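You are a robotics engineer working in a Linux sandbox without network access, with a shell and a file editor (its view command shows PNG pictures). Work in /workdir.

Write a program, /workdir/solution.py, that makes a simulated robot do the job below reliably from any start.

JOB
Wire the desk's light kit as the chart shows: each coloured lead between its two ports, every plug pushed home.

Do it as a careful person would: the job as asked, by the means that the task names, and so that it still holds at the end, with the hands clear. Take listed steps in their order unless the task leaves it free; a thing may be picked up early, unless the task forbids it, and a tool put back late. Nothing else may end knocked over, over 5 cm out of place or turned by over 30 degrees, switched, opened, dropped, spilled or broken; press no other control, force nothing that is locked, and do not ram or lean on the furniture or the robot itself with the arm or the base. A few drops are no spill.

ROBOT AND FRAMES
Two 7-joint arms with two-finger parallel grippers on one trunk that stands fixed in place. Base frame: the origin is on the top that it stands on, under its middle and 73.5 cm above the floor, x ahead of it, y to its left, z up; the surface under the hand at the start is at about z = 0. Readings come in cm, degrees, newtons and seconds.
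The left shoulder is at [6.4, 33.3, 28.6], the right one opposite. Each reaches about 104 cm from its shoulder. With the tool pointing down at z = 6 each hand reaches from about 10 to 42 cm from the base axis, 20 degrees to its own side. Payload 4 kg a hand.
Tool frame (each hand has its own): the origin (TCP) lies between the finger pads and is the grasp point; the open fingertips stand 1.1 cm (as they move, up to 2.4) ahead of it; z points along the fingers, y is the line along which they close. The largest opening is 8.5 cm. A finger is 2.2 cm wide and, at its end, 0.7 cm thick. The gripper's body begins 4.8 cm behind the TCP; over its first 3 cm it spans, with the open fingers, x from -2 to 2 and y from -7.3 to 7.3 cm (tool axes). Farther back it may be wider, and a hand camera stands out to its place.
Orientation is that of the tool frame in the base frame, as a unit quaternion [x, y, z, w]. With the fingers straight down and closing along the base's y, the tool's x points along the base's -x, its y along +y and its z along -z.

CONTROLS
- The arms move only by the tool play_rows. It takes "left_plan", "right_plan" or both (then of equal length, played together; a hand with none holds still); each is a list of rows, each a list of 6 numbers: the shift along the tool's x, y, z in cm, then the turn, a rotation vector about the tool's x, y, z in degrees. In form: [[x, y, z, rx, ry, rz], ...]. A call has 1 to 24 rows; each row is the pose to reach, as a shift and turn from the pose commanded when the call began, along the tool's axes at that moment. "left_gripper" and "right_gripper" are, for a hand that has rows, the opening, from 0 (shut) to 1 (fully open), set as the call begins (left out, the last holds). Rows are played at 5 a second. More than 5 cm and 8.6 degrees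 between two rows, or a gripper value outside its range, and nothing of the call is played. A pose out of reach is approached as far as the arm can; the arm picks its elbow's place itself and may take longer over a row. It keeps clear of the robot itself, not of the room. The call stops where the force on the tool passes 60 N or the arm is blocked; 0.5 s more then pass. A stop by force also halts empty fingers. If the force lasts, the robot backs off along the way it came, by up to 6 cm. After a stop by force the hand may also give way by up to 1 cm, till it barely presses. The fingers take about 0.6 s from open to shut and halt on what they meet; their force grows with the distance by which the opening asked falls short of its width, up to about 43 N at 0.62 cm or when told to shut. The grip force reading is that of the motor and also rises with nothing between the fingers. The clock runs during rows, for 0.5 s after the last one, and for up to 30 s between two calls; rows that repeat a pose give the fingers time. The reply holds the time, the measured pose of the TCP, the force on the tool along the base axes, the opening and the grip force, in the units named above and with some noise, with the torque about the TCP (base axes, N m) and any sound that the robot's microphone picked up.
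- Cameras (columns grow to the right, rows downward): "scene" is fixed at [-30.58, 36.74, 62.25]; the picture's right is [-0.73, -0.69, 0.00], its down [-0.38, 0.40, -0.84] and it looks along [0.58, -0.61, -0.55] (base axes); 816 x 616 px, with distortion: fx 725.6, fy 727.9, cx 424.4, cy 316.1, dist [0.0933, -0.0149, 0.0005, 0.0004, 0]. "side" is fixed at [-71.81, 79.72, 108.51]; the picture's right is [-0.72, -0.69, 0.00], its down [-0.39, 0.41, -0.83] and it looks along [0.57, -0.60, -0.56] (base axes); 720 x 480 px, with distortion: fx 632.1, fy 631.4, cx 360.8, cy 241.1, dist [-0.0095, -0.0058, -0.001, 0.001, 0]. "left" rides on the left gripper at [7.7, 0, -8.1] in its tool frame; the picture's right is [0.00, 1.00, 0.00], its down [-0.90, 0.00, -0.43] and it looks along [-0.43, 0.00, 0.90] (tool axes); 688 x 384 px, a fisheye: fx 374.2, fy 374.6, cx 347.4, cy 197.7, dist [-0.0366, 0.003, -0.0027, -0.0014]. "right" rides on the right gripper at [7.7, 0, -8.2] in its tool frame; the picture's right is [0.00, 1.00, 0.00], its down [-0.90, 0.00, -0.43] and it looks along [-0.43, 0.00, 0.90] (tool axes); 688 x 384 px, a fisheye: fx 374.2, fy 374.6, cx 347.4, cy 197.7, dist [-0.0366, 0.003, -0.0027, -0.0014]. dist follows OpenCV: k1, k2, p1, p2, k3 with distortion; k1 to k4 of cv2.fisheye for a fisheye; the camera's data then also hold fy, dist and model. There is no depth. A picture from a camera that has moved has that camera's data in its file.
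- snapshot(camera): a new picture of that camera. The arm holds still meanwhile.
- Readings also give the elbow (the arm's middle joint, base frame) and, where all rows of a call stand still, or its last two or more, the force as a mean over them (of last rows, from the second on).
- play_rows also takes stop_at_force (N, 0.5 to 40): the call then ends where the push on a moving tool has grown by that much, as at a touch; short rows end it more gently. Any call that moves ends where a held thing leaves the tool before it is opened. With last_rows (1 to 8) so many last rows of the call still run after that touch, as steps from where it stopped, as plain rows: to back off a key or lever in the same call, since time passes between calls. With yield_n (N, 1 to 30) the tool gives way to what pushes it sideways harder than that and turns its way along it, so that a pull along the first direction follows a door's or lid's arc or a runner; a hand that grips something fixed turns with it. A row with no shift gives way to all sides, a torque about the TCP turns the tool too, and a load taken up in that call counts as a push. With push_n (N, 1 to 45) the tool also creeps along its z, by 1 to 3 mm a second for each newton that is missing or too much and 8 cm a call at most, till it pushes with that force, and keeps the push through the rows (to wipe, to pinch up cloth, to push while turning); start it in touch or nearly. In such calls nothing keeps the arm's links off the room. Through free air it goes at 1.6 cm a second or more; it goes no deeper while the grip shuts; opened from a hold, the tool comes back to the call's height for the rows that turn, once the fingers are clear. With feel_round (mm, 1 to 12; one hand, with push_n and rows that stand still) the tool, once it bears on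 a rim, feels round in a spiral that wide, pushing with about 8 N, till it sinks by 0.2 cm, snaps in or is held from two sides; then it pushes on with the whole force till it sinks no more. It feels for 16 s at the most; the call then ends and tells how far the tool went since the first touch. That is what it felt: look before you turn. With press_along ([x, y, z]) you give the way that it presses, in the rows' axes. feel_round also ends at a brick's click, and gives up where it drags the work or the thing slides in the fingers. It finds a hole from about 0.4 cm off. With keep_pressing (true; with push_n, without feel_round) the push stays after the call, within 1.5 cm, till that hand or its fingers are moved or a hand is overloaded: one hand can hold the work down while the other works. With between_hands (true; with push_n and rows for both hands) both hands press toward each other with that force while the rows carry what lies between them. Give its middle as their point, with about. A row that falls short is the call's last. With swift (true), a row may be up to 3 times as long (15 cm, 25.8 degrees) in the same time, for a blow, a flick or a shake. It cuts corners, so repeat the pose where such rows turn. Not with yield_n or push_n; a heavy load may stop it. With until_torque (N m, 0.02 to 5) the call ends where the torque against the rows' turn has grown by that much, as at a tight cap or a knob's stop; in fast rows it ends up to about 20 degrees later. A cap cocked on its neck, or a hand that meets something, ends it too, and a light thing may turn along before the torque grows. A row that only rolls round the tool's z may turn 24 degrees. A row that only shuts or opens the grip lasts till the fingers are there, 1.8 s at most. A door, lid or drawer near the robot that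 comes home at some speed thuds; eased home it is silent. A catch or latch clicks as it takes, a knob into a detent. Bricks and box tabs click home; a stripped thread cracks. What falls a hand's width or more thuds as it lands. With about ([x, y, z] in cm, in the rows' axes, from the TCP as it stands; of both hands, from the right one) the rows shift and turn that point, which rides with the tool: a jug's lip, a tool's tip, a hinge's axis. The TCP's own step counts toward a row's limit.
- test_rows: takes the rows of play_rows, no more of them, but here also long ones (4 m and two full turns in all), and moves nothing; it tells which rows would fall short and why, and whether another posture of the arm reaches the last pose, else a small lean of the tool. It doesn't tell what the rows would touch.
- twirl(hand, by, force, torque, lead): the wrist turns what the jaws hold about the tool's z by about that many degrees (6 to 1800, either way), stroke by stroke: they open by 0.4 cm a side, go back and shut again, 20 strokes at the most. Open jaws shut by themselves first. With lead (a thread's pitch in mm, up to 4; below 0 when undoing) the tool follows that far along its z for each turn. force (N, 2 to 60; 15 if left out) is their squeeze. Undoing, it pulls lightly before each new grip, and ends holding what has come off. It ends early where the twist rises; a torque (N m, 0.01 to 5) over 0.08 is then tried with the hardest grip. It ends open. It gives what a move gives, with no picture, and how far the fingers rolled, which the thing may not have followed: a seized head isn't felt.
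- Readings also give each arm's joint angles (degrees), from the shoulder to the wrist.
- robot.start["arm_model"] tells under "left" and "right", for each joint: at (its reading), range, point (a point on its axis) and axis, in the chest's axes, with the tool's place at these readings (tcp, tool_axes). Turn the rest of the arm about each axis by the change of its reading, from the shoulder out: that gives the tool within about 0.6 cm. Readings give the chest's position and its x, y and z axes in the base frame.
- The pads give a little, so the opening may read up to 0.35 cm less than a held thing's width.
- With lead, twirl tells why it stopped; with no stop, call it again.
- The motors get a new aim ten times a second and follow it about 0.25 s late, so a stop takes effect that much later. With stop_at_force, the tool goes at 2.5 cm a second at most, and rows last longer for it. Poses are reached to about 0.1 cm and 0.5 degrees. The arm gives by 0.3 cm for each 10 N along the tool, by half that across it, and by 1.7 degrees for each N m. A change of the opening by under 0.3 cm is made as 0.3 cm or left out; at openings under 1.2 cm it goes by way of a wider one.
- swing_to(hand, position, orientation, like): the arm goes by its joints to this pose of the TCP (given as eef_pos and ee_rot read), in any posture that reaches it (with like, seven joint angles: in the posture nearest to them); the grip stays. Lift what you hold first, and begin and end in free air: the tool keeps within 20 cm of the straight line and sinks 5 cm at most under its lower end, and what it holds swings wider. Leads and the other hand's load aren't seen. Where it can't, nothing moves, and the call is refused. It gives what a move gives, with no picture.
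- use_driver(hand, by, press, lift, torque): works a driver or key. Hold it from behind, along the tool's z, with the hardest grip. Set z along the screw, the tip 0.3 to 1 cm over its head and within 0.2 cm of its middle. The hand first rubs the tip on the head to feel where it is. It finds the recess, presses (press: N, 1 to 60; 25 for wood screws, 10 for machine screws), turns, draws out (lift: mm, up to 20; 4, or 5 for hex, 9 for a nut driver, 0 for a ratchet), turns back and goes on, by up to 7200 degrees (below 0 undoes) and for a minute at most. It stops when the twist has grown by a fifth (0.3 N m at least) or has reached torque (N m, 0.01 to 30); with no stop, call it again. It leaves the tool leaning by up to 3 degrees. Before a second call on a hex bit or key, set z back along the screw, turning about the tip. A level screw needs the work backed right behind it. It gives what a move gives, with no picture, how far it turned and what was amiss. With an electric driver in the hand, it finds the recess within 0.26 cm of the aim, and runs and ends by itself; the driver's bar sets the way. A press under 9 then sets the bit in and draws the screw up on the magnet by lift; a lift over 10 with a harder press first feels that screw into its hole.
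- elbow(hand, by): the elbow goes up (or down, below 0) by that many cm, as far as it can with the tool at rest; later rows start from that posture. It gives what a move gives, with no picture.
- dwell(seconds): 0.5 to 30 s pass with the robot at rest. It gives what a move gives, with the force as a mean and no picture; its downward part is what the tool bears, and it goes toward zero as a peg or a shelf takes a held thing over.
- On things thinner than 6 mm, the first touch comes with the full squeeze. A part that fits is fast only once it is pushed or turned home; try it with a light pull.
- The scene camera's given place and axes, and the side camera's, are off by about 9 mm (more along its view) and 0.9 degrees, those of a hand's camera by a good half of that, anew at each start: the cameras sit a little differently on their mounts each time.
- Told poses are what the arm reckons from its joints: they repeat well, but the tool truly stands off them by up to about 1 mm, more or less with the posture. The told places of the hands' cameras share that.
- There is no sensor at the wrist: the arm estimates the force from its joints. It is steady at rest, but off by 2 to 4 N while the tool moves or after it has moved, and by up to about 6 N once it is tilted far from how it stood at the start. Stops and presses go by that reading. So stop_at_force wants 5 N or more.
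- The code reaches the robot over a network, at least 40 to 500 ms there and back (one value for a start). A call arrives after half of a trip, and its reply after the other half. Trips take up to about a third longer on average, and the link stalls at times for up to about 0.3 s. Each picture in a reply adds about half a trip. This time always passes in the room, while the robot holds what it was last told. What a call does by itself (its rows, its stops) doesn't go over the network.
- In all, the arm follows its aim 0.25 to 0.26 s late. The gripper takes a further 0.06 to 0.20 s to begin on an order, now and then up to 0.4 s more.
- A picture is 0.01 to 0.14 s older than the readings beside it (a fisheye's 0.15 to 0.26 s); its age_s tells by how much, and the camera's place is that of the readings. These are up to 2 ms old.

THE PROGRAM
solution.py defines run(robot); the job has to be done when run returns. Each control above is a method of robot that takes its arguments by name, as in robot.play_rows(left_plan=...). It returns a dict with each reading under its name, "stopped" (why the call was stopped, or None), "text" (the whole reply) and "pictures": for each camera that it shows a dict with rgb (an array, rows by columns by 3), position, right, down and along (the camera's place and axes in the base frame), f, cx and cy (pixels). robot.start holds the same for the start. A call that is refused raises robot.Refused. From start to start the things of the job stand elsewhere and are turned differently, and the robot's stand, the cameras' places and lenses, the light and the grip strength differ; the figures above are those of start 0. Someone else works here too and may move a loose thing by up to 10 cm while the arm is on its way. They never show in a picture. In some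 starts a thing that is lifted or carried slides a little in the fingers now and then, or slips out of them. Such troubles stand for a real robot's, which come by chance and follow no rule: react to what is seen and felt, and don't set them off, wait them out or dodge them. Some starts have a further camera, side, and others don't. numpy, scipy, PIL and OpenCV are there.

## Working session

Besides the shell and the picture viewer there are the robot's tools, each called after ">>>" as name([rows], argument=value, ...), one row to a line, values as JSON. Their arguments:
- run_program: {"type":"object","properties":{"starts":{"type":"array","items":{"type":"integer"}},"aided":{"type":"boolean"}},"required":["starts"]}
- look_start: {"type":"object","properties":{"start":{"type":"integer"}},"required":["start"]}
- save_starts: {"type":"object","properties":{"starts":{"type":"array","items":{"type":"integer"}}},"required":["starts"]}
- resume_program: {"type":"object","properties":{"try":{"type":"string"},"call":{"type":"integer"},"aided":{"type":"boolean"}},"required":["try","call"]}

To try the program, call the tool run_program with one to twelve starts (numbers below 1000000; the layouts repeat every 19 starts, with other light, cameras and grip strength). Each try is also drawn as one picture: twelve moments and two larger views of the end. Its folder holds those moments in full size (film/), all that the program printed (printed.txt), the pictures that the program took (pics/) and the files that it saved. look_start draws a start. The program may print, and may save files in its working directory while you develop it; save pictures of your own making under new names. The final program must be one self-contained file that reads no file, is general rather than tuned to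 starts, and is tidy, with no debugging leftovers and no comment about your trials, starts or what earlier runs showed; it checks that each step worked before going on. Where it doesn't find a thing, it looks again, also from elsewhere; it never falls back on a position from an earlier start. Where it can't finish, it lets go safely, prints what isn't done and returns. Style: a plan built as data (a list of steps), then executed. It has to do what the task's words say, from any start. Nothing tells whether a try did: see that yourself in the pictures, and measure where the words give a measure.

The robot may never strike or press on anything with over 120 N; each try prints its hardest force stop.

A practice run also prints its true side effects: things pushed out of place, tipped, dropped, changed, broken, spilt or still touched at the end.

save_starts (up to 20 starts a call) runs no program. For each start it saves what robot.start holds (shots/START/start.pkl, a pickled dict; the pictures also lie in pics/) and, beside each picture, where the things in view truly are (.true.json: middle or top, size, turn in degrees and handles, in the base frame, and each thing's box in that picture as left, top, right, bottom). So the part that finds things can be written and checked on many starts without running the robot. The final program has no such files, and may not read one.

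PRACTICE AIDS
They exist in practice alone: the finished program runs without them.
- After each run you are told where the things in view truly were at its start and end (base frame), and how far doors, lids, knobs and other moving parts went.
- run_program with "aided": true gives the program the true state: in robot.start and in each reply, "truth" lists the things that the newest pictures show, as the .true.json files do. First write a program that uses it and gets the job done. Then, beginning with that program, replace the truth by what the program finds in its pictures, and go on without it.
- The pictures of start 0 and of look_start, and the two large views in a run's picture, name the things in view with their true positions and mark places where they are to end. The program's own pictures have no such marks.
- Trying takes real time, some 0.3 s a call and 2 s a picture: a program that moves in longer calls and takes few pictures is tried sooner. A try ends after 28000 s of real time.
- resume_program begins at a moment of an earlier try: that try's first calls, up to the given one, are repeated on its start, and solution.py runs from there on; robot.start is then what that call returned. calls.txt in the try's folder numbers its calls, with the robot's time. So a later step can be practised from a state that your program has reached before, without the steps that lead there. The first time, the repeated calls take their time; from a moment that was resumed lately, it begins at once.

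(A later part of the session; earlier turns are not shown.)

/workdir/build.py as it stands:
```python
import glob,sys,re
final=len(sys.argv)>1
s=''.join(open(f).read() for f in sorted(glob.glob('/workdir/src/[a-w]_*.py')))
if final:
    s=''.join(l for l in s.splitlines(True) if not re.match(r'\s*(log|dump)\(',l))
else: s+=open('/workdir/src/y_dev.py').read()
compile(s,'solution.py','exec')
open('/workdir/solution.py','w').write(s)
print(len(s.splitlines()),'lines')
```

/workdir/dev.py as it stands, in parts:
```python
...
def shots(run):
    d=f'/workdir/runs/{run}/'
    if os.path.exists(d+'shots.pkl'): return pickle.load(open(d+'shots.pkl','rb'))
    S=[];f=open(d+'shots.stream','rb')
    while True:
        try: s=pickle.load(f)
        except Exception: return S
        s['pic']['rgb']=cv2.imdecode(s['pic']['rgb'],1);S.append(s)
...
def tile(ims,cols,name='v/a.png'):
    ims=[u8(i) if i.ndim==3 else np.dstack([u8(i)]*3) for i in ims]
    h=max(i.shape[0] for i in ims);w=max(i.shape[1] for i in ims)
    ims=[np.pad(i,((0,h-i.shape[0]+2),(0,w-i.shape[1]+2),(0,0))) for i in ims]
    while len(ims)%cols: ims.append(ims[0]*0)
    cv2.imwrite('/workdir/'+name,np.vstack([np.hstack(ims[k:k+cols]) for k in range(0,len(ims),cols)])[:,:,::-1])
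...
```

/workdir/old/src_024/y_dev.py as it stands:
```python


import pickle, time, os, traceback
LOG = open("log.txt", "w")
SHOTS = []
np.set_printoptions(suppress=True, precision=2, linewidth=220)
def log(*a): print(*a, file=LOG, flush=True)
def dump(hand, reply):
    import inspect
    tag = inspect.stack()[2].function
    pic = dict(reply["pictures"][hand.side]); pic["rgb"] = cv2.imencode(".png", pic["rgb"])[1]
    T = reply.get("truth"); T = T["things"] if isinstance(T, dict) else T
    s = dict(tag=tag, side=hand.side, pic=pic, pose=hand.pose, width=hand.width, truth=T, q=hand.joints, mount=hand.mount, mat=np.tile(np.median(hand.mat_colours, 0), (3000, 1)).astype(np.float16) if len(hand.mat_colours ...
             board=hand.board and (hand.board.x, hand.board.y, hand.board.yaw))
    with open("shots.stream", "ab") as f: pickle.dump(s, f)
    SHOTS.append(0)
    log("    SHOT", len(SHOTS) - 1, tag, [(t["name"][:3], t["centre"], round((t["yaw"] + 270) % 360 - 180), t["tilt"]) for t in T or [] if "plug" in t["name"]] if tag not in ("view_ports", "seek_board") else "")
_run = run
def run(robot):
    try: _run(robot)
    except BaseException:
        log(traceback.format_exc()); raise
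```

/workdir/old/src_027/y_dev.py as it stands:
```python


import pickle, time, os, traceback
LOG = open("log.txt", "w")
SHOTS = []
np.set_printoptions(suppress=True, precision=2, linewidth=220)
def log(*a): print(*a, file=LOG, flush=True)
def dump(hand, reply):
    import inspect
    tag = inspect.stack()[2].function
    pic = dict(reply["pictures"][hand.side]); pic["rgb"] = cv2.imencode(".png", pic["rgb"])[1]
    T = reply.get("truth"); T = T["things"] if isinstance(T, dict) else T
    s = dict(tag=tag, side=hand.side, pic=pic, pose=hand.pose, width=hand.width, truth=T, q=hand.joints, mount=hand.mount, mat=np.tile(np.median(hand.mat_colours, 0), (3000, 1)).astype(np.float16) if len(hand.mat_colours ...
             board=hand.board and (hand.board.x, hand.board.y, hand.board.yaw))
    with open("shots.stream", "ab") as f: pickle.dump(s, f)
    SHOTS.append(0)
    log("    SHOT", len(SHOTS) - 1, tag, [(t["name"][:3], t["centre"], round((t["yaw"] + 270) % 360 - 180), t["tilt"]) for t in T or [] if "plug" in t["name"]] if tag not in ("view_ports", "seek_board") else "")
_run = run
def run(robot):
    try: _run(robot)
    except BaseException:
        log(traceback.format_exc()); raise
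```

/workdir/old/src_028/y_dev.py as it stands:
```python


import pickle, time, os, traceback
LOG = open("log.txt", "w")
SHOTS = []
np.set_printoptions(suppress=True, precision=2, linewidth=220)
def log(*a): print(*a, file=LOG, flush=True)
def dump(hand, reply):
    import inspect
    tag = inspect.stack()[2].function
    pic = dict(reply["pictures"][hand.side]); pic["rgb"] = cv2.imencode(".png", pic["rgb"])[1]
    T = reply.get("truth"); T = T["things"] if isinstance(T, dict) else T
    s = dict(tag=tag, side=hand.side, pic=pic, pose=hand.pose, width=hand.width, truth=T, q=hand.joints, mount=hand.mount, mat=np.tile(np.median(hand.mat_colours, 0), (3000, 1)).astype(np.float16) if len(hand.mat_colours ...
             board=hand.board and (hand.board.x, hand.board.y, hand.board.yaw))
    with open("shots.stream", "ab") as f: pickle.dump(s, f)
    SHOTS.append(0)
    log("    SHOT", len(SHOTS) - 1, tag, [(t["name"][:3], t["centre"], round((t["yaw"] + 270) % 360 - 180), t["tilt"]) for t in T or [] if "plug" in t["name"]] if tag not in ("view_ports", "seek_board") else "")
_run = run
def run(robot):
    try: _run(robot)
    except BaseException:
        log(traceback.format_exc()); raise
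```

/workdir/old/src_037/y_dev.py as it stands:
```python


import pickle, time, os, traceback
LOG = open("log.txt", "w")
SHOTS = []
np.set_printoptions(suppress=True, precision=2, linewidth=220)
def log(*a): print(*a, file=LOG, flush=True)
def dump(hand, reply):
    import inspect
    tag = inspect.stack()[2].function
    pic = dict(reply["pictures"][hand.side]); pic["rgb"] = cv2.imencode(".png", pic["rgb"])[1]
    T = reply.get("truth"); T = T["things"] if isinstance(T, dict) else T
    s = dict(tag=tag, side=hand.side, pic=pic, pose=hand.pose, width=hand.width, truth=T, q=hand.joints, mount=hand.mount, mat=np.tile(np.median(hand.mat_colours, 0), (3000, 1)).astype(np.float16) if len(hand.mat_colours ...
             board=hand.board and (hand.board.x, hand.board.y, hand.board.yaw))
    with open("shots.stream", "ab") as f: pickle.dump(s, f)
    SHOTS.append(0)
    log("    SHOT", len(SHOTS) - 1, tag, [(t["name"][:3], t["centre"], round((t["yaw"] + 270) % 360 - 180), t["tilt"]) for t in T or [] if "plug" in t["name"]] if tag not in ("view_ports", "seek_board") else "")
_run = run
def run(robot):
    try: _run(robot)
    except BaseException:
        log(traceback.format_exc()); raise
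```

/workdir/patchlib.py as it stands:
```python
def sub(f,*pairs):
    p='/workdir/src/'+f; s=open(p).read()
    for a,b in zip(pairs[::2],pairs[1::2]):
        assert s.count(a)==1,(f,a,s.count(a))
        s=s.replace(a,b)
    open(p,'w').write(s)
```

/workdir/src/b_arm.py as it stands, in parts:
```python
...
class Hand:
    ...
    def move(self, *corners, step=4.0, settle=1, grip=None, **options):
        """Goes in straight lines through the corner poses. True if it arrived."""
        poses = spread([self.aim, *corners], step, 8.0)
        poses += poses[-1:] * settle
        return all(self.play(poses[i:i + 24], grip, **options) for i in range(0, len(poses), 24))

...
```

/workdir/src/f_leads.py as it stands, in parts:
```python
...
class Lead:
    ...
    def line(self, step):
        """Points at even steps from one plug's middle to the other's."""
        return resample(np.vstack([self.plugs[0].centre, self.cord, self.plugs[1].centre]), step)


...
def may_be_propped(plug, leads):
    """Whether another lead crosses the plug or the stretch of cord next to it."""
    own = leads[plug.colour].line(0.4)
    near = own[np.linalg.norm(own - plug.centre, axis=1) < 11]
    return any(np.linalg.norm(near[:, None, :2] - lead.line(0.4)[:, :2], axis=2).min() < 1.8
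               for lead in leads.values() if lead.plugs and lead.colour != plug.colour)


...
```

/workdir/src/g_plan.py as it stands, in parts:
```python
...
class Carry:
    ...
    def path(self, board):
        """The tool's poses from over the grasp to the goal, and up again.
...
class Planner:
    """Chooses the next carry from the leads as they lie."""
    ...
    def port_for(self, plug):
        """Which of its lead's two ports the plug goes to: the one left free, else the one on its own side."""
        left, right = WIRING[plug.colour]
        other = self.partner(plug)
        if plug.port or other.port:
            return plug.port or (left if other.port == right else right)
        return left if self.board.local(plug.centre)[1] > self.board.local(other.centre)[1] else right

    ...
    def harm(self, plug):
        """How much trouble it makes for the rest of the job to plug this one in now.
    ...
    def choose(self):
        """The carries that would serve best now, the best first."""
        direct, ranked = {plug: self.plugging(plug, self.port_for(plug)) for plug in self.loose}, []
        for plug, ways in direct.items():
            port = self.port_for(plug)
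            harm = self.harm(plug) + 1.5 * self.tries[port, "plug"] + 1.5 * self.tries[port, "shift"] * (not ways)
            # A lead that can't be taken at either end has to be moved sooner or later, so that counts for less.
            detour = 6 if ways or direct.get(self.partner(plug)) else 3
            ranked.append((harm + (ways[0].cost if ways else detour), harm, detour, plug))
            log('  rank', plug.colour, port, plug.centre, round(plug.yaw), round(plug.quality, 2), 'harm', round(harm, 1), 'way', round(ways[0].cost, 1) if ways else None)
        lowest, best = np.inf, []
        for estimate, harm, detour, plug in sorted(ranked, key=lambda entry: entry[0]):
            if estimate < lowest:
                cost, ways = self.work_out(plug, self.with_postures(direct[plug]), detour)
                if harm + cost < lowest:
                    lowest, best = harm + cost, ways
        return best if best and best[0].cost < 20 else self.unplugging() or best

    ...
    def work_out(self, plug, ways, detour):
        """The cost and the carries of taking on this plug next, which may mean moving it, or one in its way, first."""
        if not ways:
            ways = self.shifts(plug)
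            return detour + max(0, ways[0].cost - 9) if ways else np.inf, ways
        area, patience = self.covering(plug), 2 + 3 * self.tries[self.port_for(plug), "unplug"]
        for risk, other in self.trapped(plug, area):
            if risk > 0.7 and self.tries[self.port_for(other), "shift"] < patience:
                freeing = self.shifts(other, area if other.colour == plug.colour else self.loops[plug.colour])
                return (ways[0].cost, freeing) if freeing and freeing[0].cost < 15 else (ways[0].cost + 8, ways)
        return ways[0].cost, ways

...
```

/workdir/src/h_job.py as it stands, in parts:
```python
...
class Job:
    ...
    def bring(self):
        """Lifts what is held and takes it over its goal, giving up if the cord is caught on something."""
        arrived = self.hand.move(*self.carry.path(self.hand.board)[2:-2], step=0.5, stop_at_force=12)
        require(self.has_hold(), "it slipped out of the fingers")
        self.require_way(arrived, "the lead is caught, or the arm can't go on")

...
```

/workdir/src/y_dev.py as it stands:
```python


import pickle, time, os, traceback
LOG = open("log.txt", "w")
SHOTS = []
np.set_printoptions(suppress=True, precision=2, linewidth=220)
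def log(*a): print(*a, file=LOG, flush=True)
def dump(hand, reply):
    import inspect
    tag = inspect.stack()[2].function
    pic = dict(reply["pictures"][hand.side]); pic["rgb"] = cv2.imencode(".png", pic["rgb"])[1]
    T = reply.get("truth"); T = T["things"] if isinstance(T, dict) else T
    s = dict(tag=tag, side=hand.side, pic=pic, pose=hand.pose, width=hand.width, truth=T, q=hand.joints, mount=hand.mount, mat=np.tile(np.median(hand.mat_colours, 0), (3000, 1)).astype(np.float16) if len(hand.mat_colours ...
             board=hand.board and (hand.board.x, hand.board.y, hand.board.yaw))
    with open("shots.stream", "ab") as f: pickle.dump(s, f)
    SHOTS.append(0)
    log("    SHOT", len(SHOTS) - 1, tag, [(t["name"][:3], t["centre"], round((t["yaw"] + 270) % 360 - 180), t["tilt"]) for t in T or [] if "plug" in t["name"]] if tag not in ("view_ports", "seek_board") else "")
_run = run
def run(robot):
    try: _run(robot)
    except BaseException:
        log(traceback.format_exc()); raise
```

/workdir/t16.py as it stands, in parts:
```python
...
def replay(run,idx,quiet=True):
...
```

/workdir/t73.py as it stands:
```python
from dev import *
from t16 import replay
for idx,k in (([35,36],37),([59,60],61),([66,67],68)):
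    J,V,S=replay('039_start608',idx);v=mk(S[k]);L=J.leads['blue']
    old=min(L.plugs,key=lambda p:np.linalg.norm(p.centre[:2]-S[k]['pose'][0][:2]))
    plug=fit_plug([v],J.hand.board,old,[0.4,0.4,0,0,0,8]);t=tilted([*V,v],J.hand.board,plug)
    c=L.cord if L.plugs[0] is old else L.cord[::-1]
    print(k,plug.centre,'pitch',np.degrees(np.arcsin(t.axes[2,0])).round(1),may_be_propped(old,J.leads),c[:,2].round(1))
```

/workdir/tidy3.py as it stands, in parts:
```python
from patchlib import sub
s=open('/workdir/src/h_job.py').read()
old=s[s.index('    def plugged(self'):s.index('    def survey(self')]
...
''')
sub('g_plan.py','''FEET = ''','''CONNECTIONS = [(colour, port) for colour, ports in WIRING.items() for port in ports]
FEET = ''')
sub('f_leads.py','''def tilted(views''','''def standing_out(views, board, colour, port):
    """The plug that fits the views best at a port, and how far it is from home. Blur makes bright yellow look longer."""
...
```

```bash
cd /workdir && python - <<'E'
from patchlib import sub
sub('f_leads.py','''    """Whether another lead crosses the plug or the stretch of cord next to it."""
    own = leads[plug.colour].line(0.4)
    near = own[np.linalg.norm(own - plug.centre, axis=1) < 11]
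    return any(np.linalg.norm(near[:, None, :2] - lead.line(0.4)[:, :2], axis=2).min() < 1.8
               for lead in leads.values() if lead.plugs and lead.colour != plug.colour)
''','''    """Whether another lead, or the far end of its own, crosses the plug or the stretch of cord next to it."""
    own = leads[plug.colour].line(0.4)[::1 if leads[plug.colour].plugs[0] is plug else -1]
    others = [lead.line(0.4) for lead in leads.values() if lead.plugs and lead.colour != plug.colour]
    return np.linalg.norm(own[:30, None, :2] - np.vstack([own[40:], *others])[:, :2], axis=2).min() < 1.8
''')
sub('h_job.py','''        arrived = self.hand.move(*self.carry.path(self.hand.board)[2:-2], step=0.5, stop_at_force=12)
''','''        free, *way = self.carry.path(self.hand.board)[2:-2]
        drawn_out = not self.carry.plug.port or self.hand.move(free, step=0.25, stop_at_force=35)
        arrived = drawn_out and self.hand.move(free, *way, step=0.5, stop_at_force=12)
''','''"""Lifts what is held and takes it over its goal, giving up if the cord is caught on something."""''',
'''"""Takes what is held, out of its port if need be, over its goal; gives up if the cord is caught."""''')
sub('g_plan.py','''            harm = self.harm(plug) + 1.5 * self.tries[port, "plug"] + 1.5 * self.tries[port, "shift"] * (not ways)
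''','''            harm = 0 if plug.port else self.harm(plug)
            harm += 1.5 * self.tries[port, "plug"] + 1.5 * self.tries[port, "shift"] * (not ways)
''','''            if risk > 0.7 and self.tries[self.port_for(other), "shift"] < patience:
''','''            if risk > 0.7 and not plug.port and self.tries[self.port_for(other), "shift"] < patience:
''')
E
python t73.py; cat > t74.py <<'E'
from dev import *
from t16 import replay
for idx in ([19,20],[39,40,41,42,43],[53,54,55,56,57],[59,60]):
    J,V,S=replay('039_start608',idx)
    w=Planner(J.hands,J.hand,J.leads,J.under,Counter(),[]).choose();c=w[0]
    print(idx,'->',c.plug.colour,c.plug.centre,c.port,c.hand.side,c.goal[0],c.cord_point,round(c.cost,1))
E
python t74.py | grep -v BLOCKED
```

```text
    tilt -13.2 [ 0.04 -0.03  0.28] 0.98
37 [ 26.58 -20.06   0.7 ] pitch -10.9 True [0.7 1.4 1.4 1.4 1.4 1.7 1.7 1.7 1.7 1.7 1.7 1.7 1.7 1.7 1.4 1.4 1.  1.  1.  1.  1.  1. ]
    tilt -5.1 [-0.01 -0.01  0.01] 0.94
61 [ 28.12 -29.59   0.7 ] pitch -0.2 True [1.2 1.2 1.2 1.2 1.2 0.9 0.9 0.9 0.9 0.9 0.9 0.9 0.2 0.2 0.2 0.2 0.2 0.2 0.2 0.2 0.2 0.7]
    tilt -3.3 [-0.01  0.04 -0.  ] 0.96
68 [ 20.86 -33.11   0.7 ] pitch 0.0 False [0.9 0.9 0.9 0.9 1.1 1.3 1.5 1.8 2.2 2.6 3.  3.3 3.7 3.9 3.9 3.9 3.9 3.9 3.7 3.7 3.7 3.7]
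  rank black POWER USB [ 19.   -12.43   0.6 ] -68 0.92 harm 7.6 way None
  rank black PAD [16.96 12.24  0.6 ] 77 0.91 harm 13.8 way 0.3
  rank red POWER 12 V [23.76 13.71  0.7 ] 73 0.98 harm 6.1 way 0.1
  rank red DIMMER IN [ 23.77 -10.8    0.7 ] -73 0.98 harm 3.3 way 0.0
  rank yellow SPOT [ 21.9  -43.55   0.7 ] -69 0.98 harm 10.5 way 1.0
  rank yellow DIMMER A [ 19.27 -19.13   0.7 ] 84 0.97 harm 16.8 way 0.7
  rank blue STRIP [ 26.55 -20.08   0.7 ] -30 0.92 harm 5.0 way 0.0
  rank blue DIMMER B [ 22.5  -16.97   0.7 ] 7 0.8 harm 22.0 way None
[19, 20] -> red [ 23.77 -10.8    0.7 ] DIMMER IN left [ 30.68 -11.45   5.47] None 0.2
  rank yellow DIMMER A [ 19.3  -19.09   0.7 ] 84 0.98 harm 10.2 way 0.0
  rank yellow SPOT [ 21.92 -43.55   0.7 ] -69 0.98 harm 14.3 way 1.0
  rank blue STRIP [ 30.45 -33.01   3.7 ] 0 0.98 harm 0.0 way 0.5
  rank blue DIMMER B [ 21.62 -28.28   0.7 ] 67 0.98 harm 0.0 way 0.3
[39, 40, 41, 42, 43] -> blue [ 21.62 -28.28   0.7 ] DIMMER B left [ 30.74 -20.45   5.54] None 0.6
  rank blue STRIP [ 30.46 -32.82   3.7 ] -2 0.97 harm 0.0 way 0.4
  rank blue DIMMER B [ 23.78 -29.36   0.7 ] 31 0.91 harm 0.0 way None
[53, 54, 55, 56, 57] -> blue [ 30.46 -32.82   3.7 ] STRIP left [ 30.44 -33.1    5.59] None 1.0
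  rank blue STRIP [ 22.49 -32.49   0.7 ] 67 0.99 harm 14.9 way None
  rank blue DIMMER B [ 28.08 -29.55   0.7 ] 53 0.91 harm 2.2 way 4.1
[59, 60] -> blue [ 28.08 -29.55   0.7 ] DIMMER B left [ 29.88 -20.45   5.66] None 4.8
```

```bash
cd /workdir && python - <<'E'
from patchlib import sub
sub('g_plan.py','''            harm = 0 if plug.port else self.harm(plug)
''','''            # A plug that stands short in its port comes first.
            harm = -3 if plug.port else self.harm(plug)
''')
E
python t74.py | grep "\->"; python build.py
```

```text
[19, 20] -> red [ 23.77 -10.8    0.7 ] DIMMER IN left [ 30.68 -11.45   5.47] None 0.2
[39, 40, 41, 42, 43] -> blue [ 30.45 -33.01   3.7 ] STRIP left [ 30.33 -33.1    5.62] None 1.1
[53, 54, 55, 56, 57] -> blue [ 30.46 -32.82   3.7 ] STRIP left [ 30.44 -33.1    5.59] None 1.0
[59, 60] -> blue [ 28.08 -29.55   0.7 ] DIMMER B left [ 29.88 -20.45   5.66] None 4.8
1741 lines
```

>>> resume_program(try="037_start608", call=128)

```text
start 608: the program ran to its end; ended at 803 s after 270 calls; force stops 0; side effects: none; picture: runs/041_start608/film.png
truly, at the start (base frame, cm): black lead middle [15.4, -0.6, 0.3]; black plug middle [17.2, 11.8, 0.6], turned -13.0 degrees; black plug middle [19.2, -12.5, 0.6], turned -158.0 degrees; red lead middle [21.1, 1.2, 0.3]; red plug middle [23.9, 13.4, 0.7], turned -17.0 degrees; red plug middle [23.9, -11.0, 0.7], turned -163.0 degrees; yellow lead middle [18.2, -31.8, 0.3]; yellow plug middle [19.9, -19.5, 0.7], turned -12.0 degrees; yellow plug middle [22.0, -43.8, 0.7], turned -158.0 degrees; blue lead middle [26.5, -16.4, 0.3]; blue plug middle [29.9, -4.3, 0.7], turned -20.0 degrees; blue plug middle [28.6, -28.7, 0.7], turned -166.0 degrees; amber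 bulb middle [41.5, -56.3, 4.7], turned -90.0 degrees; white bulb middle [33.5, -56.3, 4.7], turned -90.0 degrees; end cap middle [42.5, -62.8, 1.4], turned -90.0 degrees; amber bulb middle [25.5, -56.3, 4.7], turned -90.0 degrees
truly, at the end (base frame, cm): black lead middle [23.9, 6.6, 3.0]; black plug middle [31.0, 11.0, 3.7], turned -90.0 degrees; black plug middle [31.0, 2.2, 3.7], turned -90.0 degrees; red lead middle [23.9, -7.6, 3.0]; red plug middle [31.0, -3.8, 3.7], turned -90.0 degrees; red plug middle [31.0, -11.5, 3.7], turned -90.0 degrees; yellow lead middle [24.1, -21.8, 3.4]; yellow plug middle [31.0, -16.0, 3.7], turned -90.0 degrees; yellow plug middle [31.0, -27.0, 3.7], turned -90.0 degrees; blue lead middle [25.3, -25.6, 3.8]; blue plug middle [31.0, -33.1, 3.7], turned -90.0 degrees; blue plug middle [31.0, -20.5, 3.7], turned 90.0 degrees; amber bulb middle [25.5, -56.3, 4.7], turned -90.0 degrees; white bulb middle [33.5, -56.3, 4.7], turned -90.0 degrees; white bulb middle [17.5, -56.3, 4.7], turned -90.0 degrees; amber bulb middle [41.5, -56.3, 4.7], turned -90.0 degrees
All four leads are wired as the chart shows, with every plug home.
```

```bash
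cd /workdir; cp old/solution_final_037.py solution.py; python sm.py 041; python - <<'E'
from dev import *
S=shots('041_start608')
def im(k):
    a=S[k]['pic']['rgb'].copy();cv2.putText(a,str(k),(5,20),0,0.7,(255,0,255),2);return a
ks=[i for i,s in enumerate(S) if s['tag']=='survey' and S[i-1]['tag']!='survey']
ks=[k if S[k]['pose'][0][1]<-15 else k+1 for k in ks]
tile([im(k) for k in ks[:4]+ks[-2:]],2)
E
```

```text
== 041_start608
    0.2205420715188012  [ 0.58, 0.13, 0.61, -0.22, 0.35, -0.16] ,  [ 32.46, -15.93, 0.05]  [ 0.15, 0.24, 0.1 , -0.53, -0.33, -0.22] ,  [ 32.49, -16.01, 0.05] 0.07602932471382191
 blu STRIP l 31,-20,-1 R o2.8 |t0.58 |p-0.01
 blu DIMMER B l 23,-20,45 R o2.3 |t0.46 |p-0.0
 red DIMMER IN l 24,-11,-73 R o2.8 |t0.5 |p0.01
 red POWER 12 V l 21,5,81 R o2.8 |t0.42 |p-0.03
 bla POWER USB l 19,-13,-67 R o2.3 |t0.47 |p-0.0
 bla PAD r 15,16,96 R o3.1 |aim 0.31,-0.27,-0.8 q0.98 |t0.41 |p-0.07
 yel SPOT r 22,-44,-68 R~ o2.8 |t0.47 |p-0.05
 yel DIMMER A r 18,-14,84 R~ o2.8 |t0.43 |p-0.08
```

View /workdir/v/a.png

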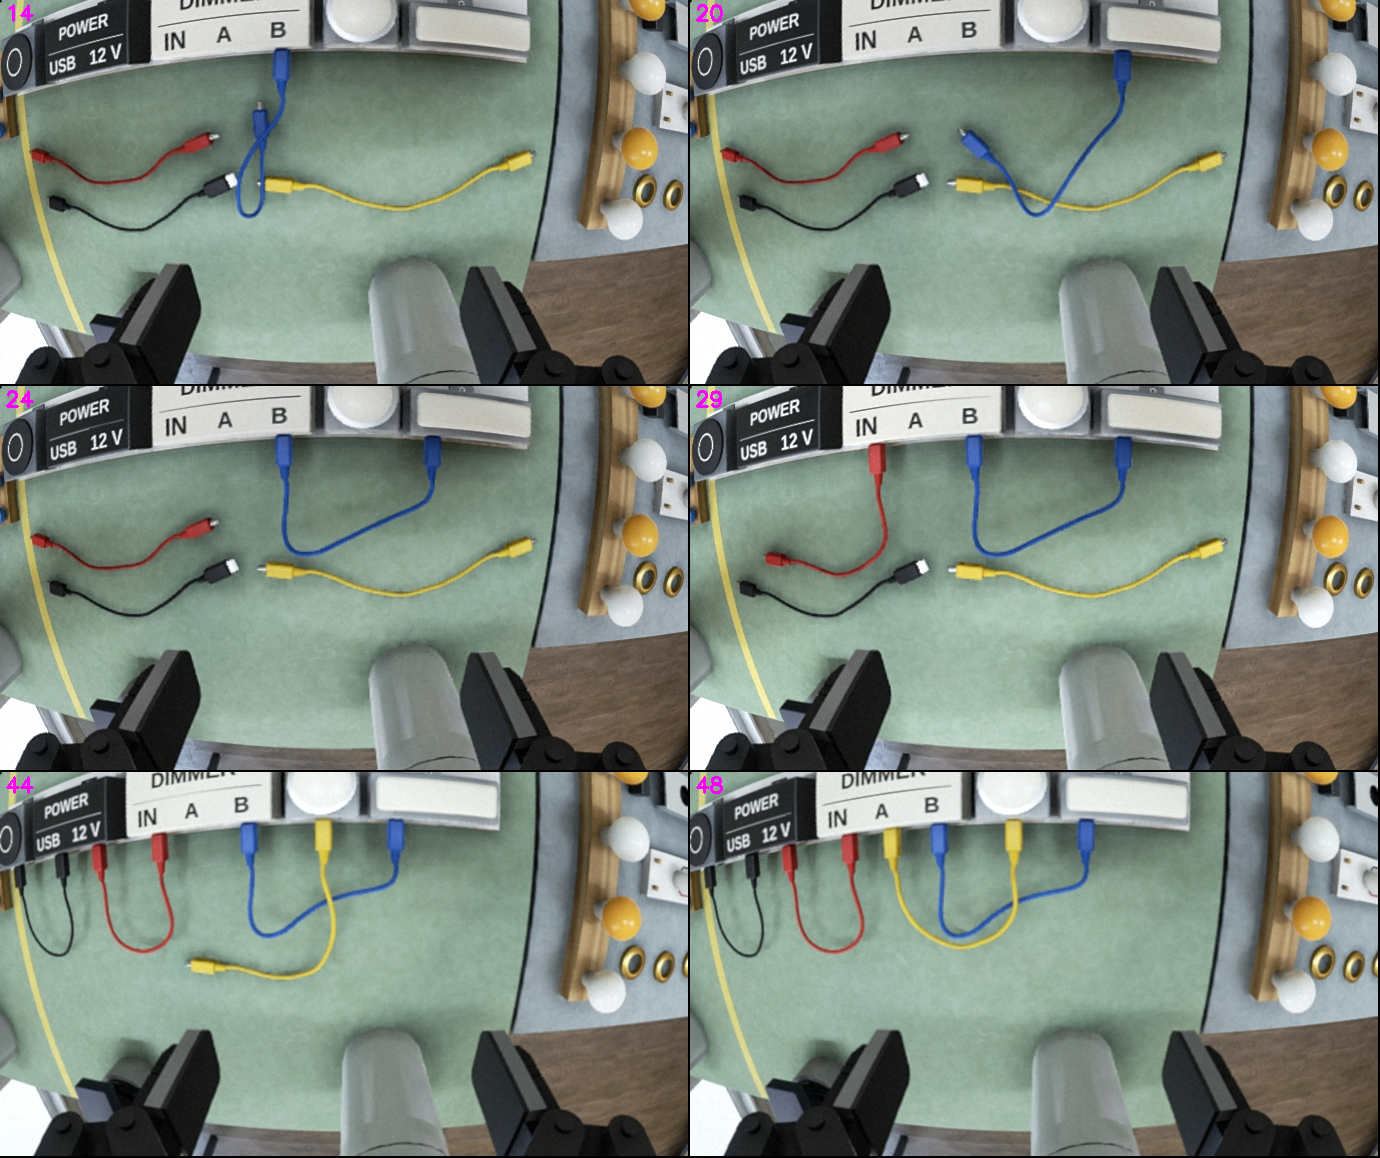

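```bash
cd /workdir && python build.py
```

```text
1741 lines
```

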